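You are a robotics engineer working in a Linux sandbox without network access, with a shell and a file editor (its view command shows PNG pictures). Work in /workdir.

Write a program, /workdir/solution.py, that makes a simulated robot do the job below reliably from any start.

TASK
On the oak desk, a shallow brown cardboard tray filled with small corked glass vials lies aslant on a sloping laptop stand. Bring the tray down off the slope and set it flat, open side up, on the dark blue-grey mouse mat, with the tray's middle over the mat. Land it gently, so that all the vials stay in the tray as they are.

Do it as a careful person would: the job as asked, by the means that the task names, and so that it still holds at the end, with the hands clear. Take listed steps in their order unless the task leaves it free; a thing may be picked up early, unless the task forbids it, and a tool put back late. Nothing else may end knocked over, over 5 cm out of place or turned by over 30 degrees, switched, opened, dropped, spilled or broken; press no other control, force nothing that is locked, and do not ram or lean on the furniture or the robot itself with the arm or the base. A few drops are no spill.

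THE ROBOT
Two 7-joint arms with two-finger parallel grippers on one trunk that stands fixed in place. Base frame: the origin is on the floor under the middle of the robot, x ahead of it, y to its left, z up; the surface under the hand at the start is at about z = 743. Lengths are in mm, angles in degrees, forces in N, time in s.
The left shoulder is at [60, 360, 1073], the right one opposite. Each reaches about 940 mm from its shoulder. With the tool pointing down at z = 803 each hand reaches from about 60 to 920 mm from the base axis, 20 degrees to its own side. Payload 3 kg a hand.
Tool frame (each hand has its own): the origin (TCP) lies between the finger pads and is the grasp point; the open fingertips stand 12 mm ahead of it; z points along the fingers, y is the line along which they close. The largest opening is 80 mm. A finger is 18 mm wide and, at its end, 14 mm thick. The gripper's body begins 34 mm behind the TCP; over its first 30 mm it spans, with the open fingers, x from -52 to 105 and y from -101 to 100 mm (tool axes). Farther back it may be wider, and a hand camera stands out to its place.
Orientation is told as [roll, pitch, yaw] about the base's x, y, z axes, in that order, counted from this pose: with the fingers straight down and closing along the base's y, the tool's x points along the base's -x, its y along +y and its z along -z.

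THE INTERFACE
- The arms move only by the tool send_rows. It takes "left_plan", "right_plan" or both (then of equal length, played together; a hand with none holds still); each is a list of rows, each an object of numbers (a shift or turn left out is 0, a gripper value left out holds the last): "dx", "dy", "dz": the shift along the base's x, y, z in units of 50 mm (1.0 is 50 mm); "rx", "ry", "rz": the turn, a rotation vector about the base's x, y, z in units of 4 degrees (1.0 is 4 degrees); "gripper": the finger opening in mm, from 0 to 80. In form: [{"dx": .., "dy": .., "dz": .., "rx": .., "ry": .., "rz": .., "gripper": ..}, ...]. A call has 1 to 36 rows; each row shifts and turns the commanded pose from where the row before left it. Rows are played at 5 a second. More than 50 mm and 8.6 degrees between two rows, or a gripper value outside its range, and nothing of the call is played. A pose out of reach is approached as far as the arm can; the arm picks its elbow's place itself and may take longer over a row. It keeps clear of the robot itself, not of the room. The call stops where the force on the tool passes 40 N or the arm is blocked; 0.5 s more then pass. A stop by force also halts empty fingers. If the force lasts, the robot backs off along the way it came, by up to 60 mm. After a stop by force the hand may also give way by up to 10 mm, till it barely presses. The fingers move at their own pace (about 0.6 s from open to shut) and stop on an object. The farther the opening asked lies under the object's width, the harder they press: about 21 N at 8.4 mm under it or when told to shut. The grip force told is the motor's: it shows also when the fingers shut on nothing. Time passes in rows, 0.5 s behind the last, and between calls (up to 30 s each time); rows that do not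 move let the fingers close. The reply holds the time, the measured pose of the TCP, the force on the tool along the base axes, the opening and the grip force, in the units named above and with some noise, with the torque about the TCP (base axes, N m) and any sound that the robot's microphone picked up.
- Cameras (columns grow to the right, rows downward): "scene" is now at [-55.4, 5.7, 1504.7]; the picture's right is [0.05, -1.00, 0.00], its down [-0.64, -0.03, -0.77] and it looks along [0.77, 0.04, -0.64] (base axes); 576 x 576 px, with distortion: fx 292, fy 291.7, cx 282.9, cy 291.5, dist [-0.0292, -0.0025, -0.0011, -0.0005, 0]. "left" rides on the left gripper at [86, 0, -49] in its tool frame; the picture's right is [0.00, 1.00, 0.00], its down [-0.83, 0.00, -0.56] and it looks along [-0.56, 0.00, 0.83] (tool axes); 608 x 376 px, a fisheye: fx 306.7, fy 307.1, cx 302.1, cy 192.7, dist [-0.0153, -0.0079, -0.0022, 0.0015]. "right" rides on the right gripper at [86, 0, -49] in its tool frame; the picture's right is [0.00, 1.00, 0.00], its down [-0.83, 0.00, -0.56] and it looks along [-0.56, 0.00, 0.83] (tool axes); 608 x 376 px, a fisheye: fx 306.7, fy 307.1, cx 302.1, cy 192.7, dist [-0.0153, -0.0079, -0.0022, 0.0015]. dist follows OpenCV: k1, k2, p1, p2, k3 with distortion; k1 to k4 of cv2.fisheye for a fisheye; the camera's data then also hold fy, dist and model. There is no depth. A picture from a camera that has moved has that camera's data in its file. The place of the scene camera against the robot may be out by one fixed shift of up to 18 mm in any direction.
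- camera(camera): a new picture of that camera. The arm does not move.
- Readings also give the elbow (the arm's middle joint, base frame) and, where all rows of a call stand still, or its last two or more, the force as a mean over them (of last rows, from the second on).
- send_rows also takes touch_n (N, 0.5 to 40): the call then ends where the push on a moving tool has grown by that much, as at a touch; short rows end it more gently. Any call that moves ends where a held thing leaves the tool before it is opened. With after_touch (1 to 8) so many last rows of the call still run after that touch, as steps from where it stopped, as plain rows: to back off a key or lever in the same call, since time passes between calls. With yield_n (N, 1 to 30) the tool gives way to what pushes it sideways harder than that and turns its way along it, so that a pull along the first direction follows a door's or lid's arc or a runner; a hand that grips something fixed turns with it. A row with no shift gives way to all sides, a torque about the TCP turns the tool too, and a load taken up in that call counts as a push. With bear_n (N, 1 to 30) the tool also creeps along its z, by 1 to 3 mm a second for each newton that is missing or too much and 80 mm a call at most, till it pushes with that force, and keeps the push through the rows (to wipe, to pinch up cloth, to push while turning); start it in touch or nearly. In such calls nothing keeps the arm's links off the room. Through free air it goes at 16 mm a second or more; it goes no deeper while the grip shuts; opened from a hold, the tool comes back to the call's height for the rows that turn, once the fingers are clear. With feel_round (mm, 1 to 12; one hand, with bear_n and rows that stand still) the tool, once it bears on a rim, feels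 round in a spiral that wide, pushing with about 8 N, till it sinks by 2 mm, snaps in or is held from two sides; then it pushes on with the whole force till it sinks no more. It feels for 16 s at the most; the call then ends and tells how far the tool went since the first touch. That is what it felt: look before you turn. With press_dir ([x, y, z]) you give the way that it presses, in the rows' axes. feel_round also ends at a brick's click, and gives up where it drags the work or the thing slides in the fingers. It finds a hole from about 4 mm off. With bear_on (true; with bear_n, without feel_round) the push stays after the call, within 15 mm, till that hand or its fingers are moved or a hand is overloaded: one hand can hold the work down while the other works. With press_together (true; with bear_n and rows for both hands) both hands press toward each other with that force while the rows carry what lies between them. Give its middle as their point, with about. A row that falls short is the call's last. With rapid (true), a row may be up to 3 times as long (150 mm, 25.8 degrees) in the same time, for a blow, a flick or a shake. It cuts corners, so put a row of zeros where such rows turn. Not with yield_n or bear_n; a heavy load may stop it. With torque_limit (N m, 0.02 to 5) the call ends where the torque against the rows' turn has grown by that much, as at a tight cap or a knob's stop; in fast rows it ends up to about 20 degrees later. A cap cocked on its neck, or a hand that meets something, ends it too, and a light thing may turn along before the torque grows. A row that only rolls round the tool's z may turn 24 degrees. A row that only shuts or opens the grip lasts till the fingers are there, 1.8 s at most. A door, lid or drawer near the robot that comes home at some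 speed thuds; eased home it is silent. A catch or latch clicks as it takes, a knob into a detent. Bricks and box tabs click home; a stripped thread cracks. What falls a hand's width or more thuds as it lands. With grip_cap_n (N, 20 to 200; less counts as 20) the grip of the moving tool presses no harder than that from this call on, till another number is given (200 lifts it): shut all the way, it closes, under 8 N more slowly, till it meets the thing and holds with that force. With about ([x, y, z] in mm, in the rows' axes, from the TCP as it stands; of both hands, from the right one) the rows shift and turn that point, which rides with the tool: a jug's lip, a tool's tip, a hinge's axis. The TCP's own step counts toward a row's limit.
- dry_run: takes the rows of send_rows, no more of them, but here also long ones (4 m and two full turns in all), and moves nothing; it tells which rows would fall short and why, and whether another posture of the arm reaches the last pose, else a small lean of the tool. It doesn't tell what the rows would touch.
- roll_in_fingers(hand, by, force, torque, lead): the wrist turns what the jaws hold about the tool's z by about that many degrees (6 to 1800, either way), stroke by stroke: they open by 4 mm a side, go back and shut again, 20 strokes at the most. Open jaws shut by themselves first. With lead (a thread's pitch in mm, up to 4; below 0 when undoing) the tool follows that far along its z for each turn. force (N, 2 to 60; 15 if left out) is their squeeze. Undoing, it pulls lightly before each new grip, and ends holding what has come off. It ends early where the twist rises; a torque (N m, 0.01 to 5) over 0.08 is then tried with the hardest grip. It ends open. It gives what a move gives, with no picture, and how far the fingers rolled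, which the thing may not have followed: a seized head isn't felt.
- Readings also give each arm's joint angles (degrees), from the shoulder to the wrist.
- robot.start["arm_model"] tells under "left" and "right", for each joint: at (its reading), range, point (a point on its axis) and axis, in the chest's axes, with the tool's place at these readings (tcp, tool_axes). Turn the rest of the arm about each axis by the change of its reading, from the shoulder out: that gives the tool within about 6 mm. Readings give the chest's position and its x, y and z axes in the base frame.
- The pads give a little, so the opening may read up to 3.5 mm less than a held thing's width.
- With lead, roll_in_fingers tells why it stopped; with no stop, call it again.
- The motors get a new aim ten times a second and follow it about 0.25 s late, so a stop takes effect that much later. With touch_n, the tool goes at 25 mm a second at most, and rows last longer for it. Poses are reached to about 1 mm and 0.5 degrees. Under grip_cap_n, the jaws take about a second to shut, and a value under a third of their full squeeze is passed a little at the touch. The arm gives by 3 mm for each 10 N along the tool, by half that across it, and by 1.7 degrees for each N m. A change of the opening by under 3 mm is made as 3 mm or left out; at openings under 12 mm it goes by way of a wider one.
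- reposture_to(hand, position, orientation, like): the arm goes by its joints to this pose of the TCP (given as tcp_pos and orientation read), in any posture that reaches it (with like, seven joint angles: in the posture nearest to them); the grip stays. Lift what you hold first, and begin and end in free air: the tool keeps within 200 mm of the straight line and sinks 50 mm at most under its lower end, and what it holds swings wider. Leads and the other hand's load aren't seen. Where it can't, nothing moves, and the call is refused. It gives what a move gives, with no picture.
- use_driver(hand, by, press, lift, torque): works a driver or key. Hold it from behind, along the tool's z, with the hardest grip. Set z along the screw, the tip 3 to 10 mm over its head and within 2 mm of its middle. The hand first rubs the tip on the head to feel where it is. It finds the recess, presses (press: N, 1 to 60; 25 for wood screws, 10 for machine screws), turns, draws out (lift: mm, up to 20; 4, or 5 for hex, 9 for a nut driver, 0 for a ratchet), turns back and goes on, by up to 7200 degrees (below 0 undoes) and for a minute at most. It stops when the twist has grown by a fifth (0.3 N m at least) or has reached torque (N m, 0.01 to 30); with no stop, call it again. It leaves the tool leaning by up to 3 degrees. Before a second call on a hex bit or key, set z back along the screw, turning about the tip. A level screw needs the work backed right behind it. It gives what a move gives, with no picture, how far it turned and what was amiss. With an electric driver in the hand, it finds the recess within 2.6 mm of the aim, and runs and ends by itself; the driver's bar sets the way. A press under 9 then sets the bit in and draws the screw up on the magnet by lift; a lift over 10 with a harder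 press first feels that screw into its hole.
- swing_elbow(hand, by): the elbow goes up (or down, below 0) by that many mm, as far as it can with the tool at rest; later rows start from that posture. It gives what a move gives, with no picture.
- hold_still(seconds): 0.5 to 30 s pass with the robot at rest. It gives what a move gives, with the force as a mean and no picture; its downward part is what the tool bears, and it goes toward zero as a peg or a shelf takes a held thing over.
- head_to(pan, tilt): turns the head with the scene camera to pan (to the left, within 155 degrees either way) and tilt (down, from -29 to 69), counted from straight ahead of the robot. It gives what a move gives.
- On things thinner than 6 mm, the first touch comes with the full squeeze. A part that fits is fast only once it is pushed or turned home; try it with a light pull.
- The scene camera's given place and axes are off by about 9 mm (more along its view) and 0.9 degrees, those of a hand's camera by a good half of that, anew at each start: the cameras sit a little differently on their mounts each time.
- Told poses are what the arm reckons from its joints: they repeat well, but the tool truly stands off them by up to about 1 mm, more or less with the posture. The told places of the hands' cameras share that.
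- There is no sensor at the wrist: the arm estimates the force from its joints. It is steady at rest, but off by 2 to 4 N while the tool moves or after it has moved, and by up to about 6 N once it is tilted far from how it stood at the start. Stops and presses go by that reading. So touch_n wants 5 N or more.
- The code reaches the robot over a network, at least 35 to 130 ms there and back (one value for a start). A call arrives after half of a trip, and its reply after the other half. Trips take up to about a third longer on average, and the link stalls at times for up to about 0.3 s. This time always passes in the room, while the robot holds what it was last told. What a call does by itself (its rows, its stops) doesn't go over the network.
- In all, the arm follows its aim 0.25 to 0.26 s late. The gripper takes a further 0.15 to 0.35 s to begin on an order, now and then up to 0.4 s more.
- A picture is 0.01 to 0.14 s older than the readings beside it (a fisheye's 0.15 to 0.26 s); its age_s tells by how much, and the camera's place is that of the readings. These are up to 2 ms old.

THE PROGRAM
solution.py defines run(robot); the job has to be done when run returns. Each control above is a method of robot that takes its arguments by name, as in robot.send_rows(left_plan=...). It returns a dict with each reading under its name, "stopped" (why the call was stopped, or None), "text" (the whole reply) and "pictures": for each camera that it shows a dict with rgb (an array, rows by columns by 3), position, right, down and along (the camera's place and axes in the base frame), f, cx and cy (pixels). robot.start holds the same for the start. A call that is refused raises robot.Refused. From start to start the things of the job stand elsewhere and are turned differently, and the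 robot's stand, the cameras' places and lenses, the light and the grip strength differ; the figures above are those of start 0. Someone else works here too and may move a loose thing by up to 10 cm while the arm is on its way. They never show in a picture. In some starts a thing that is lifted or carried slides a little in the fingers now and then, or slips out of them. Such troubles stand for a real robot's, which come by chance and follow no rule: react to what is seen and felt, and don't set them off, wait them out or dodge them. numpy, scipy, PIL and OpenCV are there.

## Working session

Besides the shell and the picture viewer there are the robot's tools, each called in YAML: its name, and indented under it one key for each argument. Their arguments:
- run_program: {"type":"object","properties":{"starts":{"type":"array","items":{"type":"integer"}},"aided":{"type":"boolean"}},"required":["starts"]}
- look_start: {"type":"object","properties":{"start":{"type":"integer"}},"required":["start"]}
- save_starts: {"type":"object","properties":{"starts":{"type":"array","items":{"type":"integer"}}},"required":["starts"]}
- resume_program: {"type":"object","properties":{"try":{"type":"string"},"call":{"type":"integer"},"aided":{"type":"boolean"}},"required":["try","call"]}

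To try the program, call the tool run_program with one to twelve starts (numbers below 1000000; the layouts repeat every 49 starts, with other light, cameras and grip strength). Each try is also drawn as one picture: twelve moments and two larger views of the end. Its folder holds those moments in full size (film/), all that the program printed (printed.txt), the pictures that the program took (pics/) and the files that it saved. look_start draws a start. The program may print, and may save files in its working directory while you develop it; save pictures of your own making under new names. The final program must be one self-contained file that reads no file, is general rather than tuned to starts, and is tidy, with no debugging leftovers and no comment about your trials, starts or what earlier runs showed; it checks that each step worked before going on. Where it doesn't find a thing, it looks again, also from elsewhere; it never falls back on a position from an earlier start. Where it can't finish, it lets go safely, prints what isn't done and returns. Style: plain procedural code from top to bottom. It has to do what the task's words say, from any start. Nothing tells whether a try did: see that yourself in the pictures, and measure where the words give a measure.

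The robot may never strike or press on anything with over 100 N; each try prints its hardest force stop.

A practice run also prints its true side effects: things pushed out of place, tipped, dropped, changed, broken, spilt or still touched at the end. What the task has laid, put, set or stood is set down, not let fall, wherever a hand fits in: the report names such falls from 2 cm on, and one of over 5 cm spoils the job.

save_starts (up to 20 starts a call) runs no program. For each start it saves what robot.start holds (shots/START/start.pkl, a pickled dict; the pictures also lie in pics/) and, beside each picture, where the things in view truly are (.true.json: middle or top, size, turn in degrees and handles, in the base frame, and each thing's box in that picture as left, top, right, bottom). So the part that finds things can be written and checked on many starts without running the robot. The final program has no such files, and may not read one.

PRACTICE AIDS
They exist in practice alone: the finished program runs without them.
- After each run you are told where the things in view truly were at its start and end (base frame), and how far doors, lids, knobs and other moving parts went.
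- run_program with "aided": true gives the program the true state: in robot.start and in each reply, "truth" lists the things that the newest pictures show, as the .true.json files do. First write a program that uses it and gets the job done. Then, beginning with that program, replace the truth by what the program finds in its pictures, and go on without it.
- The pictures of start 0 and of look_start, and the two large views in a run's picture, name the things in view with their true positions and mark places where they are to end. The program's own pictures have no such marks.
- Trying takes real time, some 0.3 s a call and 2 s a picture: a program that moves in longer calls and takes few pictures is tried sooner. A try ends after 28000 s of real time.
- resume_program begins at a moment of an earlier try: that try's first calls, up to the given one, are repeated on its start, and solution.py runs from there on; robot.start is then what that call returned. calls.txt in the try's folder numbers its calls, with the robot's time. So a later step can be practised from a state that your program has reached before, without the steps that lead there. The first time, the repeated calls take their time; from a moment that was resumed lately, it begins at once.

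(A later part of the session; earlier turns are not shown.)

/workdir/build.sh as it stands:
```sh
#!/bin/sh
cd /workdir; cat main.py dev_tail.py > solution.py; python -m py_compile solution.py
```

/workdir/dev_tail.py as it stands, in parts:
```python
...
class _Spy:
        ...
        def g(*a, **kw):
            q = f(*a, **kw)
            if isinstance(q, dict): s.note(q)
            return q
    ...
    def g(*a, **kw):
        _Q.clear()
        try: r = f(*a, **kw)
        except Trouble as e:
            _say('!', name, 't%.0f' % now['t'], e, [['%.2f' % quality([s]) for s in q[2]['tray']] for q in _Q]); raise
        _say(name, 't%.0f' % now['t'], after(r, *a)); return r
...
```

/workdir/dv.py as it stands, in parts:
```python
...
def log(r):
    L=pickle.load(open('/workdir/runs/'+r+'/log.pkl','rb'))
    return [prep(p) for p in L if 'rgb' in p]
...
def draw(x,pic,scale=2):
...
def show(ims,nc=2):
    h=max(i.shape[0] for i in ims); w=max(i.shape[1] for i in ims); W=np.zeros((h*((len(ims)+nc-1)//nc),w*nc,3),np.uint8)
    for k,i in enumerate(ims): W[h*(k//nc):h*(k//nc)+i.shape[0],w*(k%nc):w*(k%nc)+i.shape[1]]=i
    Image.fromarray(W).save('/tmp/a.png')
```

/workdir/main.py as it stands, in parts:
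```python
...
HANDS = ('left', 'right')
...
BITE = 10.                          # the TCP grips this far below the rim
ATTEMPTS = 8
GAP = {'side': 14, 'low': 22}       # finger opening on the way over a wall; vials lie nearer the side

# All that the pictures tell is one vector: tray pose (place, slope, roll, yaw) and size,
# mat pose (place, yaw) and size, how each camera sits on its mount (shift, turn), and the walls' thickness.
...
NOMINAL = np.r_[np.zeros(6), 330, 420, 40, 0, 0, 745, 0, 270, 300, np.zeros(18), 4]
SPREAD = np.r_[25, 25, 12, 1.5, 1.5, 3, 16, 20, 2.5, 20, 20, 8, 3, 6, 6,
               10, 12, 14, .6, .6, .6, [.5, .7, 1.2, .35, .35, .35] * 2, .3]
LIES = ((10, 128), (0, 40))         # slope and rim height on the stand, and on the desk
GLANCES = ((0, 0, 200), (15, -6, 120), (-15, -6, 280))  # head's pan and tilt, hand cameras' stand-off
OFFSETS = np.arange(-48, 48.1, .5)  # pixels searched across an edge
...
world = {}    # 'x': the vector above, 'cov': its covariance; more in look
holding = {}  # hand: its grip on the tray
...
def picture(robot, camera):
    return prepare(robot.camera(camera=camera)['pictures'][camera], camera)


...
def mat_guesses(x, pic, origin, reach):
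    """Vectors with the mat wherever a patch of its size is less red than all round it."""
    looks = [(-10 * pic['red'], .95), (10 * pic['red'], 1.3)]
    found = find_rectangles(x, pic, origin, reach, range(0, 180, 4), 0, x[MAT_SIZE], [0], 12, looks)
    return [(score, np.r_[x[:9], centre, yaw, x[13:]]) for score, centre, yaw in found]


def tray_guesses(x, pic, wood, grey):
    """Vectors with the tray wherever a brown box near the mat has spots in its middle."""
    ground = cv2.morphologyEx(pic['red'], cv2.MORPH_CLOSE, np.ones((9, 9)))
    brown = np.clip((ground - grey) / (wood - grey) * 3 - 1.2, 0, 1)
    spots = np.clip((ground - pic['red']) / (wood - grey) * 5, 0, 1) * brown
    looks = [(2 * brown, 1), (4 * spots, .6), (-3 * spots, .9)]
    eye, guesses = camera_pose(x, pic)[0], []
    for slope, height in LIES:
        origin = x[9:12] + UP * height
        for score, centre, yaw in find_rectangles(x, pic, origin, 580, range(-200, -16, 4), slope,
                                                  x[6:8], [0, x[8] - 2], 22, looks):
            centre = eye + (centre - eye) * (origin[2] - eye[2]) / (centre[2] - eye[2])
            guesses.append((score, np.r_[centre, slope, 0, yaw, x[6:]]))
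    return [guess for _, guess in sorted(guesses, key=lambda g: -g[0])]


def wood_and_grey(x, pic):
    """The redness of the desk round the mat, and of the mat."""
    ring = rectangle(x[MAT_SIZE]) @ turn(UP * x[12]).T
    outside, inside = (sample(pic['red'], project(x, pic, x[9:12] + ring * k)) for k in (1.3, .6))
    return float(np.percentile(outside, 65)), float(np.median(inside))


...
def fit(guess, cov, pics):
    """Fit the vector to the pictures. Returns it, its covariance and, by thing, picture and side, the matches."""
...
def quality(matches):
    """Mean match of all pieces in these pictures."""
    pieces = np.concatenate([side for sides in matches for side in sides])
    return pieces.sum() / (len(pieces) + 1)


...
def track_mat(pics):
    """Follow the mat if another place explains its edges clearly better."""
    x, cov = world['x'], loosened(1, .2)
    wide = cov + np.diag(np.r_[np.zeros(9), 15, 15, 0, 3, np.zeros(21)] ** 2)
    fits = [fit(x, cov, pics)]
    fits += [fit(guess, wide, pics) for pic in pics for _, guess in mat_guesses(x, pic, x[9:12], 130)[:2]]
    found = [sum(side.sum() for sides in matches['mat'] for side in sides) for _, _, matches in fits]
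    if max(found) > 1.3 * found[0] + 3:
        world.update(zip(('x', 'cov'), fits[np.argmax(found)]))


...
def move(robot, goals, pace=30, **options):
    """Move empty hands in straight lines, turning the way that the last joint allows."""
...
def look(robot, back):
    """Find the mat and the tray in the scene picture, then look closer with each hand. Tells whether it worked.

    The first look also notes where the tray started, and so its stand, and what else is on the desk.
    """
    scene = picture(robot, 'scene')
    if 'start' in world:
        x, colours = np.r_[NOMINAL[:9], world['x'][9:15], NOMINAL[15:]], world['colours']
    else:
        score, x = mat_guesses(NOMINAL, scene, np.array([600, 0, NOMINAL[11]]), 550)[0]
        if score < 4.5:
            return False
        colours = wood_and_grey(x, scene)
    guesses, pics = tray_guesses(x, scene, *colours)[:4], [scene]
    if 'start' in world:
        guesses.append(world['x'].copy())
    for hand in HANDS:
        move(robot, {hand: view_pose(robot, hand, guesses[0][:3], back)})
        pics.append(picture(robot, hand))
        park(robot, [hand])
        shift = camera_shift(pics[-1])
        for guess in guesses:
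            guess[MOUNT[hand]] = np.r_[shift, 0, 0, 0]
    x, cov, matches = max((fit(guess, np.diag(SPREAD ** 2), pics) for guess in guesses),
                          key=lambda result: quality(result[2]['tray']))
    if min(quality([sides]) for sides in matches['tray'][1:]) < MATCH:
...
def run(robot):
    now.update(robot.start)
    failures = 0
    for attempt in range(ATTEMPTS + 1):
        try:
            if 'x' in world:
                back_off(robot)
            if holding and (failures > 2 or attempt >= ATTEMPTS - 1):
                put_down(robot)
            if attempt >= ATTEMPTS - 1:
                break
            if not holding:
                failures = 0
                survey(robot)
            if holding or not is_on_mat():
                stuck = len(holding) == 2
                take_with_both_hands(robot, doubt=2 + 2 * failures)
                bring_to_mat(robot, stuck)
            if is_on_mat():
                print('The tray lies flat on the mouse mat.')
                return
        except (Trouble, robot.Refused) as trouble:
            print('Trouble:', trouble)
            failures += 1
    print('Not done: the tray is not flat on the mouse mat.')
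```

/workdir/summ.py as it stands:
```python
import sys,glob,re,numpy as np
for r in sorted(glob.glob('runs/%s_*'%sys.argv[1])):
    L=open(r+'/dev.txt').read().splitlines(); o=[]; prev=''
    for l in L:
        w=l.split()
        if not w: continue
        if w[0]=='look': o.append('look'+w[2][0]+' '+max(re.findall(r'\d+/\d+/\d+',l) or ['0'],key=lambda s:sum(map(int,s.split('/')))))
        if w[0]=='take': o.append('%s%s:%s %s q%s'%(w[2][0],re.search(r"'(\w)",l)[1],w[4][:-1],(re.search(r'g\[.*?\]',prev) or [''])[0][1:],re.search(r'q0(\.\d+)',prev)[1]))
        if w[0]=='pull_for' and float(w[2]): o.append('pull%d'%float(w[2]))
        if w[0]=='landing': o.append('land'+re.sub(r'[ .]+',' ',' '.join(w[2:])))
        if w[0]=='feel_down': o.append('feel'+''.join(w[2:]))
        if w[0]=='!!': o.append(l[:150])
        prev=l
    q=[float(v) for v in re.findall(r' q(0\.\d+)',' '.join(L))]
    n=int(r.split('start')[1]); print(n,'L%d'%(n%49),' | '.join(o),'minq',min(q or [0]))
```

run_program:
  starts: [228,230,231,233,234,235,236,238,240,241,243,273]

```text
start 228: the program ran to its end; ended at 120 s after 57 calls; force stops 0; side effects: none; picture: runs/026_start228/film.png
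truly, at the start (base frame, mm): cardboard tray middle [916.0, -268.0, 859.0], turned -175.0 degrees; mouse mat middle [502.0, -406.0, 750.0], turned -5.0 degrees; desk lamp shade middle [536.0, -717.0, 1063.0], turned to -0.0 degrees (shut -10.0, open 45.0); desk lamp upper arm middle [440.0, -746.0, 1118.0], turned to -0.0 degrees (shut -30.0, open 40.0); desk lamp lower arm middle [442.0, -746.0, 933.0], turned to -0.0 degrees (shut -30.0, open 20.0); wide monitor power button middle [653.0, -686.0, 864.0], slid to -0.0 (shut 0.0, open 3.0); desk lamp switch middle [467.0, -687.0, 786.0], turned to -0.0 degrees (shut 0.0, open 50.0); desk lamp middle [472.0, -743.0, 773.0], turned -175.0 degrees; corked vial middle [801.0, -351.0, 878.0], turned -175.0 degrees; corked vial middle [809.0, -203.0, 852.0], turned -175.0 degrees; corked vial middle [795.0, -258.0, 861.0], turned -175.0 degrees; corked vial middle [828.0, -372.0, 870.0], turned -178.0 degrees; computer mouse middle [772.0, -626.0, 769.0], turned -175.0 degrees; corked vial middle [818.0, -307.0, 870.0], turned -175.0 degrees; inkjet printer power button middle [245.0, -779.0, 813.0], slid to -0.0 (shut 0.0, open 3.0); corked vial middle [856.0, -199.0, 852.0], turned -175.0 degrees
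truly, at the end (base frame, mm): cardboard tray middle [500.0, -405.0, 772.0], turned -175.0 degrees; desk lamp upper arm middle [440.0, -746.0, 1118.0], turned to -0.0 degrees (shut -30.0, open 40.0); desk lamp shade middle [536.0, -717.0, 1063.0], turned to -0.0 degrees (shut -10.0, open 45.0)
truly, parts that move: desk lamp shade turns from -10 (shut) to 45 (open) degrees: -0 at the start, -0 to -0 on the way, -0 at the end; desk lamp upper arm turns from -30 (shut) to 40 (open) degrees: -0 at the start, -0 to -0 on the way, -0 at the end; desk lamp lower arm turns from -30 (shut) to 20 (open) degrees: -0 at the start, -0 to -0 on the way, -0 at the end; wide monitor power button slides from 0 (shut) to 3 (open) mm: -0 at the start, -0 to -0 on the way, -0 at the end; desk lamp switch turns from 0 (shut) to 50 (open) degrees: -0 at the start, -0 to -0 on the way, -0 at the end; inkjet printer power button slides from 0 (shut) to 3 (open) mm: -0 at the start, -0 to -0 on the way, -0 at the end
The tray lies flat on the mouse mat.

start 230: the program ran to its end; ended at 139 s after 68 calls; force stops 0; side effects: none; picture: runs/026_start230/film.png
truly, at the start (base frame, mm): cardboard tray middle [831.0, 300.0, 863.0], turned -137.0 degrees; mouse mat middle [494.0, 36.0, 755.0], turned 148.0 degrees; desk lamp shade middle [809.0, -288.0, 1068.0], turned to -0.0 degrees (shut -10.0, open 45.0); desk lamp upper arm middle [751.0, -370.0, 1123.0], turned to -0.0 degrees (shut -30.0, open 40.0); corked vial middle [714.0, 296.0, 857.0], turned -137.0 degrees; desk lamp lower arm middle [753.0, -368.0, 938.0], turned to -0.0 degrees (shut -30.0, open 20.0); corked vial middle [739.0, 245.0, 866.0], turned -137.0 degrees; corked vial middle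 [745.0, 324.0, 857.0], turned -137.0 degrees; corked vial middle [769.0, 273.0, 866.0], turned -137.0 degrees; corked vial middle [775.0, 353.0, 857.0], turned -137.0 degrees; wide monitor power button middle [881.0, -191.0, 869.0], slid to -0.0 (shut 0.0, open 3.0); corked vial middle [788.0, 218.0, 876.0], turned -137.0 degrees; desk lamp switch middle [736.0, -307.0, 791.0], turned to -0.0 degrees (shut 0.0, open 50.0); corked vial middle [800.0, 302.0, 866.0], turned -137.0 degrees; corked vial middle [805.0, 381.0, 857.0], turned -137.0 degrees; corked vial middle [818.0, 246.0, 876.0], turned -137.0 degrees
truly, at the end (base frame, mm): cardboard tray middle [495.0, 35.0, 776.0], turned -136.0 degrees; mouse mat middle [495.0, 36.0, 755.0], turned 148.0 degrees
truly, parts that move: desk lamp shade turns from -10 (shut) to 45 (open) degrees: -0 at the start, -0 to -0 on the way, -0 at the end; desk lamp upper arm turns from -30 (shut) to 40 (open) degrees: -0 at the start, -0 to -0 on the way, -0 at the end; desk lamp lower arm turns from -30 (shut) to 20 (open) degrees: -0 at the start, -0 to -0 on the way, -0 at the end; wide monitor power button slides from 0 (shut) to 3 (open) mm: -0 at the start, -0 to -0 on the way, -0 at the end; desk lamp switch turns from 0 (shut) to 50 (open) degrees: -0 at the start, -0 to -0 on the way, -0 at the end
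The tray lies flat on the mouse mat.

start 231: the program ran to its end; ended at 135 s after 66 calls; force stops 0; side effects: none; picture: runs/026_start231/film.png
truly, at the start (base frame, mm): cardboard tray middle [925.0, 320.0, 863.0], turned -141.0 degrees; mouse mat middle [609.0, -2.0, 754.0], turned 43.0 degrees
truly, at the end (base frame, mm): cardboard tray middle [609.0, -2.0, 776.0], turned -140.0 degrees
truly, parts that move: desk lamp shade turns from -10 (shut) to 45 (open) degrees: -0 at the start, -0 to -0 on the way, -0 at the end
The tray lies flat on the mouse mat.

start 233: the program ran to its end; ended at 111 s after 55 calls; force stops 0; side effects: none; picture: runs/026_start233/film.png
truly, at the start (base frame, mm): cardboard tray middle [723.0, 226.0, 857.0], turned -136.0 degrees; mouse mat middle [415.0, -48.0, 750.0], turned -79.0 degrees; corked vial middle [586.0, 221.0, 849.0], turned -132.0 degrees; corked vial middle [635.0, 243.0, 852.0], turned -136.0 degrees; corked vial middle [642.0, 310.0, 833.0], turned -141.0 degrees; corked vial middle [625.0, 208.0, 844.0], turned -110.0 degrees; corked vial middle [680.0, 97.0, 876.0], turned -127.0 degrees; corked vial middle [624.0, 162.0, 861.0], turned -137.0 degrees; corked vial middle [705.0, 305.0, 853.0], turned -137.0 degrees; corked vial middle [692.0, 224.0, 861.0], turned -137.0 degrees; corked vial middle [726.0, 256.0, 861.0], turned -136.0 degrees; corked vial middle [671.0, 138.0, 870.0], turned -136.0 degrees; corked vial middle [719.0, 365.0, 835.0], turned -141.0 degrees; corked vial middle [716.0, 99.0, 870.0], turned -143.0 degrees; corked vial middle [704.0, 171.0, 870.0], turned -136.0 degrees; corked vial middle [760.0, 288.0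, 861.0], turned -136.0 degrees
truly, at the end (base frame, mm): cardboard tray middle [438.0, -57.0, 770.0], turned -136.0 degrees; mouse mat middle [415.0, -47.0, 750.0], turned -79.0 degrees; desk lamp upper arm middle [646.0, -444.0, 1118.0], turned to -0.0 degrees (shut -30.0, open 40.0); desk lamp shade middle [704.0, -362.0, 1062.0], turned to -0.0 degrees (shut -10.0, open 45.0)
truly, parts that move: desk lamp upper arm turns from -30 (shut) to 40 (open) degrees: -0 at the start, -0 to -0 on the way, -0 at the end; desk lamp shade turns from -10 (shut) to 45 (open) degrees: -0 at the start, -0 to -0 on the way, -0 at the end
The tray lies flat on the mouse mat.

start 234: the program ran to its end; ended at 138 s after 67 calls; force stops 0; side effects: none; picture: runs/026_start234/film.png
truly, at the start (base frame, mm): cardboard tray middle [896.0, 247.0, 861.0], turned -141.0 degrees; mouse mat middle [614.0, -28.0, 751.0], turned 151.0 degrees; corked vial middle [754.0, 266.0, 836.0], turned -145.0 degrees; desk lamp shade middle [828.0, -337.0, 1064.0], turned to -0.0 degrees (shut -10.0, open 45.0); corked vial middle [809.0, 270.0, 854.0], turned -144.0 degrees; corked vial middle [788.0, 186.0, 863.0], turned -141.0 degrees; desk lamp lower arm middle [766.0, -413.0, 935.0], turned to -0.0 degrees (shut -30.0, open 20.0); corked vial middle [833.0, 324.0, 837.0], turned -145.0 degrees; corked vial middle [826.0, 217.0, 863.0], turned -141.0 degrees; desk lamp switch middle [754.0, -350.0, 787.0], turned to -0.0 degrees (shut 0.0, open 50.0); corked vial middle [869.0, 357.0, 836.0], turned -145.0 degrees; corked vial middle [864.0, 247.0, 863.0], turned -141.0 degrees; corked vial middle [833.0, 162.0, 872.0], turned -141.0 degrees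; wide monitor power button middle [908.0, -246.0, 866.0], slid to -0.0 (shut 0.0, open 3.0); corked vial middle [871.0, 192.0, 872.0], turned -141.0 degrees; corked vial middle [902.0, 278.0, 863.0], turned -141.0 degrees
truly, at the end (base frame, mm): cardboard tray middle [614.0, -28.0, 774.0], turned -141.0 degrees; mouse mat middle [614.0, -28.0, 751.0], turned 151.0 degrees
truly, parts that move: desk lamp shade turns from -10 (shut) to 45 (open) degrees: -0 at the start, -0 to -0 on the way, -0 at the end; desk lamp lower arm turns from -30 (shut) to 20 (open) degrees: -0 at the start, -0 to -0 on the way, -0 at the end; desk lamp switch turns from 0 (shut) to 50 (open) degrees: -0 at the start, -0 to -0 on the way, -0 at the end; wide monitor power button slides from 0 (shut) to 3 (open) mm: -0 at the start, -0 to -0 on the way, -0 at the end
The tray lies flat on the mouse mat.

start 235: the program ran to its end; ended at 132 s after 65 calls; force stops 0; side effects: none; picture: runs/026_start235/film.png
truly, at the start (base frame, mm): cardboard tray middle [771.0, 314.0, 862.0], turned -131.0 degrees; mouse mat middle [565.0, -45.0, 753.0], turned 117.0 degrees; corked vial middle [644.0, 290.0, 855.0], turned -130.0 degrees; corked vial middle [676.0, 327.0, 855.0], turned -130.0 degrees; corked vial middle [675.0, 238.0, 865.0], turned -131.0 degrees; corked vial middle [706.0, 275.0, 865.0], turned -131.0 degrees; corked vial middle [707.0, 363.0, 855.0], turned -130.0 degrees; corked vial middle [750.0, 172.0, 883.0], turned -128.0 degrees; corked vial middle [738.0, 311.0, 865.0], turned -131.0 degrees; corked vial middle [728.0, 218.0, 874.0], turned -131.0 degrees; corked vial middle [738.0, 399.0, 854.0], turned -130.0 degrees;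 desk lamp shade middle [808.0, -272.0, 1066.0], turned to -0.0 degrees (shut -10.0, open 45.0); corked vial middle [759.0, 254.0, 874.0], turned -131.0 degrees; corked vial middle [769.0, 347.0, 865.0], turned -131.0 degrees; corked vial middle [785.0, 175.0, 875.0], turned -135.0 degrees; desk lamp switch middle [738.0, -298.0, 789.0], turned to -0.0 degrees (shut 0.0, open 50.0)
truly, at the end (base frame, mm): cardboard tray middle [564.0, -46.0, 774.0], turned -130.0 degrees; mouse mat middle [565.0, -44.0, 753.0], turned 117.0 degrees
truly, parts that move: desk lamp shade turns from -10 (shut) to 45 (open) degrees: -0 at the start, -0 to -0 on the way, -0 at the end; desk lamp switch turns from 0 (shut) to 50 (open) degrees: -0 at the start, -0 to -0 on the way, -0 at the end; desk lamp lower arm turns from -30 (shut) to 20 (open) degrees: -0 at the start, -0 to -0 on the way, -0 at the end; inkjet printer power button slides from 0 (shut) to 3 (open) mm: -0 at the start, -0 to -0 on the way, -0 at the end
The tray lies flat on the mouse mat.

start 236: the program ran to its end; ended at 116 s after 57 calls; force stops 0; side effects: none; picture: runs/026_start236/film.png
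truly, at the start (base frame, mm): cardboard tray middle [765.0, 164.0, 859.0], turned -140.0 degrees; mouse mat middle [514.0, -108.0, 751.0], turned 22.0 degrees; corked vial middle [682.0, 188.0, 853.0], turned -143.0 degrees; corked vial middle [715.0, 217.0, 853.0], turned -143.0 degrees; corked vial middle [649.0, 160.0, 853.0], turned -142.0 degrees; corked vial middle [750.0, 244.0, 853.0], turned -142.0 degrees; corked vial middle [735.0, 166.0, 862.0], turned -140.0 degrees; corked vial middle [701.0, 138.0, 862.0], turned -140.0 degrees; corked vial middle [764.0, 199.0, 861.0], turned -140.0 degrees; corked vial middle [667.0, 110.0, 862.0], turned -140.0 degrees; corked vial middle [784.0, 272.0, 853.0], turned -142.0 degrees; corked vial middle [803.0, 221.0, 862.0], turned -140.0 degrees; corked vial middle [745.0, 112.0, 871.0], turned -140.0 degrees; corked vial middle [779.0, 140.0, 871.0], turned -140.0 degrees; corked vial middle [712.0, 84.0, 871.0], turned -140.0 degrees; corked vial middle [813.0, 168.0, 871.0], turned -140.0 degrees
truly, at the end (base frame, mm): cardboard tray middle [515.0, -109.0, 772.0], turned -140.0 degrees; mouse mat middle [514.0, -108.0, 751.0], turned 22.0 degrees; desk lamp upper arm middle [643.0, -499.0, 1119.0], turned to -0.0 degrees (shut -30.0, open 40.0); desk lamp shade middle [706.0, -421.0, 1064.0], turned to -0.0 degrees (shut -10.0, open 45.0)
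truly, parts that move: desk lamp upper arm turns from -30 (shut) to 40 (open) degrees: -0 at the start, -0 to -0 on the way, -0 at the end; desk lamp shade turns from -10 (shut) to 45 (open) degrees: -0 at the start, -0 to -0 on the way, -0 at the end; desk lamp lower arm turns from -30 (shut) to 20 (open) degrees: -0 at the start, -0 to -0 on the way, -0 at the end; desk lamp switch turns from 0 (shut) to 50 (open) degrees: -0 at the start, -0 to -0 on the way, -0 at the end
The tray lies flat on the mouse mat.

start 238: the program ran to its end; ended at 132 s after 66 calls; force stops 0; side effects: none; picture: runs/026_start238/film.png
truly, at the start (base frame, mm): cardboard tray middle [861.0, 348.0, 857.0], turned -135.0 degrees; mouse mat middle [665.0, 54.0, 748.0], turned -108.0 degrees; corked vial middle [735.0, 329.0, 850.0], turned -135.0 degrees; corked vial middle [770.0, 363.0, 850.0], turned -135.0 degrees; corked vial middle [760.0, 277.0, 860.0], turned -135.0 degrees; corked vial middle [794.0, 311.0, 860.0], turned -135.0 degrees; corked vial middle [804.0, 397.0, 850.0], turned -136.0 degrees; corked vial middle [828.0, 345.0, 860.0], turned -135.0 degrees; corked vial middle [809.0, 255.0, 869.0], turned -135.0 degrees; corked vial middle [839.0, 431.0, 850.0], turned -136.0 degrees; corked vial middle [843.0, 289.0, 869.0], turned -135.0 degrees; corked vial middle [863.0, 380.0, 860.0], turned -135.0 degrees; corked vial middle [826.0, 209.0, 877.0], turned -134.0 degrees; corked vial middle [857.0, 251.0, 875.0], turned -128.0 degrees; corked vial middle [878.0, 323.0, 869.0], turned -135.0 degrees; corked vial middle [873.0, 466.0, 850.0], turned -136.0 degrees
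truly, at the end (base frame, mm): cardboard tray middle [654.0, 57.0, 770.0], turned -135.0 degrees
truly, parts that move: desk lamp shade turns from -10 (shut) to 45 (open) degrees: -0 at the start, -0 to -0 on the way, -0 at the end; desk lamp switch turns from 0 (shut) to 50 (open) degrees: -0 at the start, -0 to -0 on the way, -0 at the end; desk lamp lower arm turns from -30 (shut) to 20 (open) degrees: -0 at the start, -0 to -0 on the way, -0 at the end
The tray lies flat on the mouse mat.

start 240: the program ran to its end; ended at 141 s after 67 calls; force stops 0; side effects: none; picture: runs/026_start240/film.png
truly, at the start (base frame, mm): cardboard tray middle [902.0, 398.0, 853.0], turned -136.0 degrees; mouse mat middle [657.0, 70.0, 743.0], turned 30.0 degrees; corked vial middle [758.0, 416.0, 826.0], turned -141.0 degrees; corked vial middle [806.0, 335.0, 857.0], turned -136.0 degrees; corked vial middle [794.0, 443.0, 827.0], turned -140.0 degrees; corked vial middle [838.0, 366.0, 857.0], turned -136.0 degrees; corked vial middle [854.0, 311.0, 866.0], turned -136.0 degrees
truly, at the end (base frame, mm): cardboard tray middle [658.0, 67.0, 766.0], turned -135.0 degrees
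truly, parts that move: desk lamp lower arm turns from -30 (shut) to 20 (open) degrees: -0 at the start, -0 to -0 on the way, -0 at the end; inkjet printer power button slides from 0 (shut) to 3 (open) mm: -0 at the start, -0 to -0 on the way, -0 at the end
The tray lies flat on the mouse mat.

start 241: the program ran to its end; ended at 113 s after 56 calls; force stops 0; side effects: none; picture: runs/026_start241/film.png
truly, at the start (base frame, mm): cardboard tray middle [941.0, -211.0, 858.0], turned -174.0 degrees; mouse mat middle [520.0, -223.0, 750.0], turned -145.0 degrees; desk lamp shade middle [569.0, -665.0, 1063.0], turned to -0.0 degrees (shut -10.0, open 45.0); desk lamp upper arm middle [473.0, -696.0, 1118.0], turned to -0.0 degrees (shut -30.0, open 40.0); desk lamp lower arm middle [476.0, -696.0, 933.0], turned to -0.0 degrees (shut -30.0, open 20.0); desk lamp switch middle [499.0, -636.0, 786.0], turned to -0.0 degrees (shut 0.0, open 50.0); corked vial middle [841.0, -142.0, 852.0], turned -174.0 degrees; corked vial middle [837.0, -294.0, 879.0], turned -173.0 degrees
truly, at the end (base frame, mm): cardboard tray middle [519.0, -224.0, 771.0], turned -169.0 degrees; mouse mat middle [520.0, -223.0, 750.0], turned -145.0 degrees; desk lamp upper arm middle [473.0, -696.0, 1118.0], turned to -0.0 degrees (shut -30.0, open 40.0); desk lamp shade middle [569.0, -665.0, 1063.0], turned to -0.0 degrees (shut -10.0, open 45.0)
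truly, parts that move: desk lamp shade turns from -10 (shut) to 45 (open) degrees: -0 at the start, -0 to -0 on the way, -0 at the end; desk lamp upper arm turns from -30 (shut) to 40 (open) degrees: -0 at the start, -0 to -0 on the way, -0 at the end; desk lamp lower arm turns from -30 (shut) to 20 (open) degrees: -0 at the start, -0 to -0 on the way, -0 at the end; desk lamp switch turns from 0 (shut) to 50 (open) degrees: -0 at the start, -0 to -0 on the way, -0 at the end
The tray lies flat on the mouse mat.

start 243: the program ran to its end; ended at 115 s after 54 calls; force stops 0; side effects: none; picture: runs/026_start243/film.png
truly, at the start (base frame, mm): cardboard tray middle [920.0, -231.0, 851.0], turned -173.0 degrees; mouse mat middle [595.0, -288.0, 740.0], turned 92.0 degrees; desk lamp shade middle [551.0, -689.0, 1053.0], turned to -0.0 degrees (shut -10.0, open 45.0); desk lamp lower arm middle [459.0, -720.0, 924.0], turned to -0.0 degrees (shut -30.0, open 20.0); wide monitor power button middle [667.0, -655.0, 855.0], slid to -0.0 (shut 0.0, open 3.0); desk lamp switch middle [482.0, -661.0, 777.0], turned to -0.0 degrees (shut 0.0, open 50.0); corked vial middle [821.0, -313.0, 871.0], turned -174.0 degrees; corked vial middle [844.0, -339.0, 862.0], turned -179.0 degrees; desk lamp middle [488.0, -717.0, 764.0], turned -173.0 degrees; corked vial middle [833.0, -269.0, 863.0], turned -172.0 degrees; computer mouse middle [787.0, -600.0, 758.0], turned -173.0 degrees; corked vial middle [887.0, -335.0, 862.0], turned 176.0 degrees; corked vial middle [858.0, -275.0, 851.0], turned -168.0 degrees; corked vial middle [855.0, -216.0, 854.0], turned -173.0 degrees; corked vial middle [824.0, -166.0, 845.0], turned -174.0 degrees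; corked vial middle [927.0, -330.0, 862.0], turned 176.0 degrees
truly, at the end (base frame, mm): cardboard tray middle [593.0, -290.0, 763.0], turned -173.0 degrees; desk lamp upper arm middle [456.0, -721.0, 1109.0], turned to -0.0 degrees (shut -30.0, open 40.0); desk lamp shade middle [551.0, -689.0, 1053.0], turned to -0.0 degrees (shut -10.0, open 45.0)
truly, parts that move: desk lamp shade turns from -10 (shut) to 45 (open) degrees: -0 at the start, -0 to -0 on the way, -0 at the end; desk lamp lower arm turns from -30 (shut) to 20 (open) degrees: -0 at the start, -0 to -0 on the way, -0 at the end; wide monitor power button slides from 0 (shut) to 3 (open) mm: -0 at the start, -0 to -0 on the way, -0 at the end; desk lamp switch turns from 0 (shut) to 50 (open) degrees: -0 at the start, -0 to -0 on the way, -0 at the end; desk lamp upper arm turns from -30 (shut) to 40 (open) degrees: -0 at the start, -0 to -0 on the way, -0 at the end
The tray lies flat on the mouse mat.

start 273: the program ran to its end; ended at 131 s after 64 calls; force stops 0; side effects: none; picture: runs/026_start273/film.png
truly, at the start (base frame, mm): cardboard tray middle [841.0, 320.0, 852.0], turned -136.0 degrees; mouse mat middle [563.0, 32.0, 742.0], turned 65.0 degrees; desk lamp shade middle [827.0, -268.0, 1055.0], turned to -0.0 degrees (shut -10.0, open 45.0); desk lamp upper arm middle [771.0, -351.0, 1111.0], turned to -0.0 degrees (shut -30.0, open 40.0); desk lamp lower arm middle [773.0, -349.0, 926.0], turned to -0.0 degrees (shut -30.0, open 20.0); corked vial middle [703.0, 331.0, 827.0], turned -140.0 degrees; corked vial middle [737.0, 361.0, 827.0], turned -140.0 degrees; desk lamp switch middle [755.0, -288.0, 778.0], turned to -0.0 degrees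 (shut 0.0, open 50.0); corked vial middle [746.0, 255.0, 853.0], turned -136.0 degrees; corked vial middle [770.0, 392.0, 827.0], turned -140.0 degrees; wide monitor power button middle [898.0, -170.0, 857.0], slid to -0.0 (shut 0.0, open 3.0); corked vial middle [778.0, 286.0, 853.0], turned -136.0 degrees; corked vial middle [801.0, 332.0, 850.0], turned -151.0 degrees; corked vial middle [803.0, 424.0, 827.0], turned -140.0 degrees; corked vial middle [792.0, 233.0, 862.0], turned -136.0 degrees; corked vial middle [812.0, 296.0, 845.0], turned -161.0 degrees
truly, at the end (base frame, mm): cardboard tray middle [563.0, 33.0, 765.0], turned -135.0 degrees; mouse mat middle [563.0, 32.0, 742.0], turned 65.0 degrees
truly, parts that move: desk lamp shade turns from -10 (shut) to 45 (open) degrees: -0 at the start, -0 to -0 on the way, -0 at the end; desk lamp upper arm turns from -30 (shut) to 40 (open) degrees: -0 at the start, -0 to -0 on the way, -0 at the end; desk lamp lower arm turns from -30 (shut) to 20 (open) degrees: -0 at the start, -0 to -0 on the way, -0 at the end; desk lamp switch turns from 0 (shut) to 50 (open) degrees: -0 at the start, -0 to -0 on the way, -0 at the end; wide monitor power button slides from 0 (shut) to 3 (open) mm: -0 at the start, -0 to -0 on the way, -0 at the end
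The tray lies flat on the mouse mat.
```

```bash
cd /workdir && cp main.py exp/main_026.py; python summ.py 026; for d in runs/0{11,12,13,14,15,18,22,23,24,26}_start*; do echo $(( ${d##*start} % 49 )); done | sort -n | uniq | tr '\n' ' '; echo; for d in runs/0{22,23,24,26}_start*; do echo $(( ${d##*start} % 49 )); done | sort -n | uniq | tr '\n' ' '
```

```text
228 L32 lookT 61/60/74 | rs:135  q.79 | pull256 | ll:-109  q.70 | land[0 0 ] spin 0 | feel[(1.3,9,164),(0.5,6,66)] minq 0.69
230 L34 lookT 74/63/72 | ls:-41  q.70 | pull106 | rs:143  q.70 | ll:-102  q.74 | land[0 0 ] spin 0 | feel[(2.5,5,142),(-0.2,13,159)] minq 0.62
231 L35 lookT 67/69/63 | ls:-59  q.73 | pull173 | rs:125  q.69 | ll:-113  q.79 | land[0 0 ] spin 0 | feel[(-0.5,6,130),(0.1,11,131)] minq 0.64
233 L37 lookT 71/65/71 | rs:121  q.70 | ll:-120  q.66 | land[-10 20 ] spin 0 | feel[(-0.1,6,162),(1.7,12,158)] minq 0.66
234 L38 lookT 66/67/71 | ls:-62  q.74 | pull97 | rs:122  q.60 | ll:-128  q.68 | land[0 0 ] spin 0 | feel[(-0.2,9,135),(-1.3,6,127)] minq 0.56
235 L39 lookT 79/66/69 | ls:-38  q.72 | pull53 | rs:146  q.69 | ll:-126  q.72 | land[0 0 ] spin 0 | feel[(0.4,4,134),(1.2,11,147)] minq 0.63
236 L40 lookT 77/77/68 | rs:123  q.74 | ll:-111  q.72 | land[0 0 ] spin 0 | feel[(2.1,10,152),(-0.2,9,141)] minq 0.67
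238 L42 lookT 77/75/65 | ls:-49  q.69 | pull139 | rs:135  q.65 | ll:-128  q.74 | land[ 10 -10 ] spin 0 | feel[(2.0,7,115),(0.4,6,129)] minq 0.56
240 L44 lookT 71/62/66 | ls:-49  q.68 | pull214 | rs:135  q.65 | ll:-114  q.67 | land[0 0 ] spin 0 | feel[(2.6,9,110),(2.7,9,129)] minq 0.61
241 L45 lookT 64/71/78 | rs:145  q.80 | pull240 | ll:-110  q.68 | land[0 0 ] spin 5 | feel[(1.5,6,166),(-0.3,12,108)] minq 0.68
243 L47 lookT 77/73/65 | rs:139  q.71 | pull225 | ll:-103  q.77 | land[0 0 ] spin 0 | feel[(4.1,3,153),(-2.2,8,74)] minq 0.64
273 L28 lookT 64/69/64 | ls:-62  q.78 | pull113 | rs:122  q.69 | ll:-116  q.72 | land[0 0 ] spin 0 | feel[(1.7,7,134),(1.8,4,144)] minq 0.67
0 1 2 3 4 5 6 7 8 9 10 11 12 13 14 15 16 17 18 19 20 21 22 23 24 25 26 27 28 29 30 31 32 33 34 35 36 37 38 39 40 41 42 43 44 45 46 47 48 
7 20 21 22 23 24 25 26 28 29 30 31 32 34 35 37 38 39 40 42 44 45 47 
```

```bash
cd /workdir && cat > v_.py <<'E'
import glob,re
R=[]
for f in sorted(glob.glob('runs/0[12][0-9]_start*/dev.txt')):
    k=0
    for l in open(f):
        if l.startswith('track_mat'):
            v=eval(re.findall(r'\[[\d, ]+\]',l)[-1]); k+=1
            if len(v)>1: R.append((max(v)-(1.3*v[0]+3),f[5:-8],k,v))
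R.sort(reverse=True)
for r in R[:22]: print('%.1f'%r[0],*r[1:])
print(len(R))
E
python v_.py
```

```text
1.0 019_start252 3 [0, 2, 4, 0, 1]
0.0 026_start241 3 [0, 3, 3, 2, 0]
0.0 023_start219 3 [0, 3, 1, 0, 0]
0.0 022_start252 3 [0, 2, 3, 0, 0]
-1.0 026_start273 3 [0, 1, 2, 0, 0]
-1.0 026_start235 3 [0, 1, 2, 0, 0]
-1.0 023_start225 3 [0, 2, 0, 0, 0]
-1.0 017_start205 3 [0, 2, 0, 0, 0]
-1.0 016_start205 3 [0, 2, 0, 0, 0]
-1.0 015_start205 3 [0, 0, 2, 0, 0]
-1.0 014_start205 3 [0, 2, 0, 0, 0]
-1.0 012_start174 3 [0, 2, 0, 0, 0]
-1.0 012_start157 3 [0, 0, 0, 2, 1]
-1.0 012_start152 3 [0, 0, 0, 0, 2]
-1.3 026_start230 3 [1, 0, 3, 2, 0]
-1.6 026_start233 3 [2, 3, 4, 2, 2]
-1.9 024_start227 2 [3, 4, 3, 5, 1]
-2.0 026_start243 3 [0, 1, 0, 0, 0]
-2.0 026_start240 3 [0, 0, 0, 0, 1]
-2.0 025_start219 2 [0, 1, 1, 0, 0]
-2.0 024_start227 3 [0, 1, 1, 0, 1]
-2.0 024_start224 3 [0, 1, 0, 0, 0]
222
```

```bash
cd /workdir && sed -i 's/max(found) > 1.3 \* found\[0\] + 3:/max(found) > 1.2 * found[0] + 6:/' main.py && cat > v_.py <<'E'
from dv import *
from multiprocessing import Pool
def job(r):
    L=log(r); i=[k for k,p in enumerate(L) if p['camera']=='scene'][1]; p=L[i]; out=[]
    rng=np.random.default_rng(int(r[-3:]))
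    for far in (40,70,100,100):
        a=rng.uniform(0,6.28); x=p['x'].copy(); x[9:11]+=far*np.cos(a),far*np.sin(a); x[12]+=rng.uniform(-15,15)
        world.update(x=x,cov=p['cov']); holding.clear(); track_mat(L[i:i+2])
        out.append('%d>%d'%(far,np.linalg.norm(world['x'][9:11]-p['x'][9:11])))
    return r+' '+' '.join(out)
R=[d[5:] for d in sorted(glob.glob('runs/026_start*'))]
with Pool(2) as P:
    for s in P.imap(job,R): print(s)
E
time python v_.py; for f in runs/026*/dev.txt; do grep -m1 '^track_mat' $f; done
```

```text
026_start228 40>2 70>2 100>2 100>2
026_start230 40>1 70>1 100>0 100>0
026_start231 40>0 70>1 100>0 100>0
026_start233 40>0 70>0 100>0 100>0
026_start234 40>0 70>0 100>0 100>0
026_start235 40>0 70>0 100>0 100>0
026_start236 40>0 70>0 100>0 100>0
026_start238 40>0 70>70 100>0 100>0
026_start240 40>0 70>0 100>1 100>0
026_start241 40>1 70>0 100>0 100>0
026_start243 40>1 70>1 100>1 100>1
026_start273 40>1 70>0 100>0 100>0
track_mat t70  [12, 12, 12, 6, 1]
track_mat t88  [16, 16, 11, 16, 11]
track_mat t86  [15, 15, 11, 14, 9]
track_mat t59  [17, 16, 12, 16, 12]
track_mat t85  [15, 15, 11, 11, 15]
track_mat t81  [17, 17, 12, 17, 12]
track_mat t60  [18, 18, 12, 18, 12]
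track_mat t85  [13, 13, 9, 13, 9]
track_mat t89  [12, 12, 12, 12, 2]
track_mat t66  [9, 9, 3, 9, 2]
track_mat t70  [9, 3, 9, 8, 9]
track_mat t84  [16, 16, 11, 16, 15]
real	1m48.347s
user	3m33.813s
sys	0m0.803s
```

```bash
cd /workdir && python - <<'E'
s=open('main.py').read()
s=s.replace("ATTEMPTS = 8\n","")
s=s.replace("GAP = {'side': 14, 'low': 22}       # finger opening on the way over a wall; vials lie nearer the side\n","GAP = {'side': 14, 'low': 22}       # finger opening on the way over a wall; vials lie nearer the side\nATTEMPTS = 7\n")
s=s.replace("""    for attempt in range(ATTEMPTS + 1):
        try:""","""    for attempt in range(ATTEMPTS + 2):
        giving_up = attempt >= ATTEMPTS
        try:""").replace("failures > 2 or attempt >= ATTEMPTS - 1","failures > 2 or giving_up").replace("if attempt >= ATTEMPTS - 1:","if giving_up:")
open('main.py','w').write(s)
E
cat > v_.py <<'E'
from dv import *
from multiprocessing import Pool
def job(r):
    L=log(r); x=[p['x'] for p in L if p['x'] is not None][0]
    G=mat_guesses(NOMINAL,L[0],np.array([600,0,NOMINAL[11]]),550)
    d=[np.linalg.norm(g[9:11]-x[9:11]) for s,g in G]
    T=tray_guesses(G[0][1],L[0],*wood_and_grey(G[0][1],L[0]))[:4]
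    return round(float(G[0][0]),1), round(float(max([0]+[s for (s,g),e in zip(G,d) if e>100])),1), [(int(np.linalg.norm(t[:2]-x[:2])),int(t[5]-x[5])) for t in T][0], r
R={d.split('start')[1]:d[5:] for d in sorted(glob.glob('runs/01[2-9]_start*')+glob.glob('runs/02[236]_start*'))}.values()
with Pool(2) as P: O=P.map(job,R)
print(sorted(O)[:6]); print(sorted(O,key=lambda o:o[0]-o[1])[:4]); print(sorted(O,key=lambda o:-o[2][0])[:5]); print(len(O))
L=log('026_start228'); x=NOMINAL.copy(); x[:3]=-3000,0,5000; x[9:12]=-3000,0,5000
r=fit(x,np.diag(SPREAD**2),L[:3]); print([quality([s]) for s in r[2]['tray']])
E
time python v_.py; awk 'length>120' main.py; python -m pyflakes main.py 2>&1 | head; wc -l main.py
```

```text
[(5.2, 0.0, (450, 5), '012_start157'), (5.9, 0.0, (36, 2), '014_start208'), (6.1, 0.0, (37, 0), '026_start236'), (6.2, 0.0, (6, 0), '013_start190'), (6.2, 0.0, (17, 0), '026_start231'), (6.2, 0.0, (32, 0), '023_start221')]
[(5.2, 0.0, (450, 5), '012_start157'), (5.9, 0.0, (36, 2), '014_start208'), (6.1, 0.0, (37, 0), '026_start236'), (6.2, 0.0, (6, 0), '013_start190')]
[(5.2, 0.0, (450, 5), '012_start157'), (6.6, 0.0, (57, 1), '026_start241'), (6.4, 0.0, (52, 0), '013_start160'), (6.4, 0.0, (52, 0), '013_start162'), (6.8, 0.0, (44, 0), '015_start155')]
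51
[np.float64(0.0), np.float64(0.0), np.float64(0.0)]
python3.13: No module named pyflakes
792 main.py
real	2m6.595s
user	3m40.546s
sys	0m7.764s
```

```bash
cd /workdir && python - <<'E'
import ast,re
s=open('main.py').read(); t=ast.parse(s)
loads={n.id for n in ast.walk(t) if isinstance(n,ast.Name) and isinstance(n.ctx,ast.Load)}
for n in t.body:
    if isinstance(n,ast.FunctionDef):
        if n.name not in loads: print('unused fn',n.name)
        st={m.id for m in ast.walk(n) if isinstance(m,ast.Name) and isinstance(m.ctx,ast.Store)}|{a.arg for a in n.args.args}
        ld={m.id for m in ast.walk(n) if isinstance(m,ast.Name) and isinstance(m.ctx,ast.Load)}
        if st-ld-{'_'}: print(n.name,st-ld)
    if isinstance(n,ast.Assign):
        for m in ast.walk(n):
            if isinstance(m,ast.Name) and isinstance(m.ctx,ast.Store) and m.id not in loads: print('unused',m.id)
print(re.findall(r'.*(?:truth|open\(|pickle|print\().*',s))
E
cat > v_.py <<'E'
from dv import *
L=log('012_start157'); x=[p['x'] for p in L if p['x'] is not None][0]
G=mat_guesses(NOMINAL,L[0],np.array([600,0,NOMINAL[11]]),550)
T=tray_guesses(G[0][1],L[0],*wood_and_grey(G[0][1],L[0]))
print([(int(np.linalg.norm(t[:2]-x[:2])),int(t[5]-x[5]),t[3]) for t in T])
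show([draw(T[0],L[0],1),draw(x,L[1],1),draw(x,L[2],1)],3)
E
python v_.py
```

```text
["                print('The tray lies flat on the mouse mat.')", "            print('Trouble:', trouble)", "    print('Not done: the tray is not flat on the mouse mat.')"]
[(450, 5, np.float64(0.0)), (11, 1, np.float64(10.0)), (491, 5, np.float64(10.0)), (218, -90, np.float64(0.0)), (450, -82, np.float64(0.0)), (730, -90, np.float64(10.0))]Traceback (most recent call last):
  File "/workdir/v_.py", line 6, in <module>
    show([draw(T[0],L[0],1),draw(x,L[1],1),draw(x,L[2],1)],3)
                            ~~~~^^^^^^^^^^
  File "/workdir/dv.py", line 19, in draw
    for side,a,b,sg in model_edges(x,pic,t):
                       ~~~~~~~~~~~^^^^^^^^^
  File "/workdir/main.py", line 278, in model_edges
    lines += [(1, 1, -1)] * int(beyond < -x[WALL] - .12 * eye[2])
                                          ~^^^^^^
IndexError: index 33 is out of bounds for axis 0 with size 33
```

View /tmp/a.png

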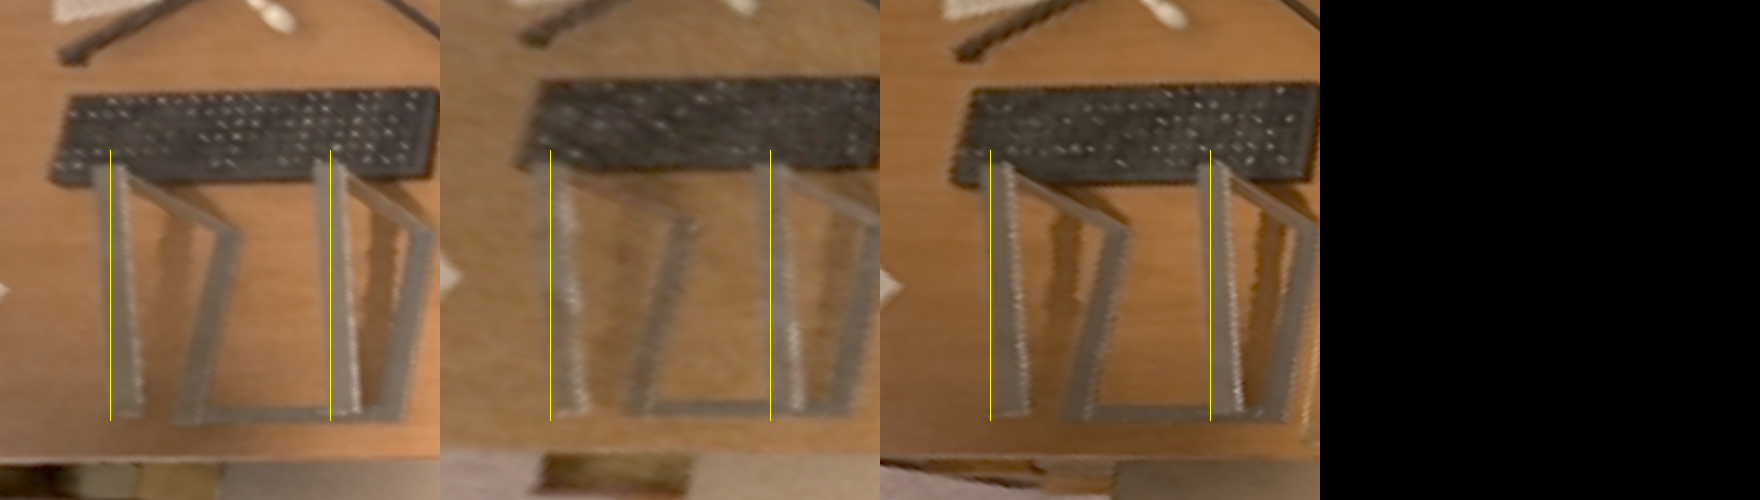

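```bash
cd /workdir && python - <<'E'
s=open('main.py').read()
s=s.replace("LIES = ((10, 128), (0, 40))         # slope and rim height on the stand, and on the desk\n","ON_STAND, ON_DESK = (10, 128), (0, 40)                  # rough slope and rim height of the tray\n")
s=s.replace("def tray_guesses(x, pic, wood, grey):","def tray_guesses(x, pic, lies, wood, grey):").replace("for slope, height in LIES:","for slope, height in lies:")
old=s[s.index("    scene = picture(robot, 'scene')\n    if 'start' in world:"):s.index("    for hand in HANDS:\n        move(robot, {hand: view_pose")]
new='''    scene = picture(robot, 'scene')
    if 'start' in world:
        x, colours = np.r_[NOMINAL[:9], world['x'][9:15], NOMINAL[15:]], world['colours']
        guesses = tray_guesses(x, scene, [ON_STAND, ON_DESK], *colours)[:4] + [world['x'].copy()]
    else:
        score, x = mat_guesses(NOMINAL, scene, np.array([600, 0, NOMINAL[11]]), 550)[0]
        if score < 4:
            return False
        colours = wood_and_grey(x, scene)
        guesses = tray_guesses(x, scene, [ON_STAND], *colours)
    pics = [scene]
'''
s=s.replace(old,new)
open('main.py','w').write(s)
E
cat > v_.py <<'E'
from dv import *
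from multiprocessing import Pool
def job(r):
    L=log(r); x=[p['x'] for p in L if p['x'] is not None][0]
    hidden=[p for p in L if p['camera']=='scene'][-1]
    return round(float(mat_guesses(NOMINAL,hidden,np.array([600,0,NOMINAL[11]]),550)[0][0]),1)
R=[d[5:] for d in sorted(glob.glob('runs/026_start*'))]+['012_start157']
with Pool(2) as P: print('best score with the mat hidden',P.map(job,R))
E
python v_.py; ./build.sh
```

```text
best score with the mat hidden [3.2, 3.8, 3.3, 3.8, 3.1, 3.9, 3.7, 3.1, 3.2, 4.1, 3.7, 3.8, 3.6]
```

```bash
cd /workdir && sed -i 's/if score < 4:/if score < 4.5:/' main.py && cp main.py solution.py && python -m py_compile solution.py && sed -n 14,42p solution.py
```

```text
HANDS = ('left', 'right')
UP = np.array([0., 0., 1.])
TOOL_DOWN = np.diag([-1., 1., -1.])
PARK = {'left': np.array([330., 430., 1280.]), 'right': np.array([330., -430., 1280.])}
HAND_CAMERA = np.array([86., 0., -49.])
NEAR_REACH, FAR_REACH = 240, 697    # shoulder to wrist
ROBOT_FRONT = 156                   # x of the front edge of the robot's own table
BITE = 10.                          # the TCP grips this far below the rim
GAP = {'side': 14, 'low': 22}       # finger opening on the way over a wall; vials lie nearer the side
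ATTEMPTS = 7

# All that the pictures tell is one vector: tray pose (place, slope, roll, yaw) and size,
# mat pose (place, yaw) and size, how each camera sits on its mount (shift, turn), and the walls' thickness.
TRAY, SIZE, MAT_SIZE, WALL = slice(0, 6), slice(6, 9), slice(13, 15), 33
MOUNT = {'scene': slice(15, 21), 'left': slice(21, 27), 'right': slice(27, 33)}
NOMINAL = np.r_[np.zeros(6), 330, 420, 40, 0, 0, 745, 0, 270, 300, np.zeros(18), 4]
SPREAD = np.r_[25, 25, 12, 1.5, 1.5, 3, 16, 20, 2.5, 20, 20, 8, 3, 6, 6,
               10, 12, 14, .6, .6, .6, [.5, .7, 1.2, .35, .35, .35] * 2, .3]
ON_STAND, ON_DESK = (10, 128), (0, 40)                  # rough slope and rim height of the tray
GLANCES = ((0, 0, 200), (15, -6, 120), (-15, -6, 280))  # head's pan and tilt, hand cameras' stand-off
OFFSETS = np.arange(-48, 48.1, .5)  # pixels searched across an edge
CONTRAST = .04                      # change of log colour per pixel at a faint edge
MATCH, MATCH_HELD = .44, .34        # least match of the tray's edges; a holding hand hides some of them

now = {}      # latest readings
world = {}    # 'x': the vector above, 'cov': its covariance; more in look
holding = {}  # hand: its grip on the tray
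missed = []   # grips that did not work
```

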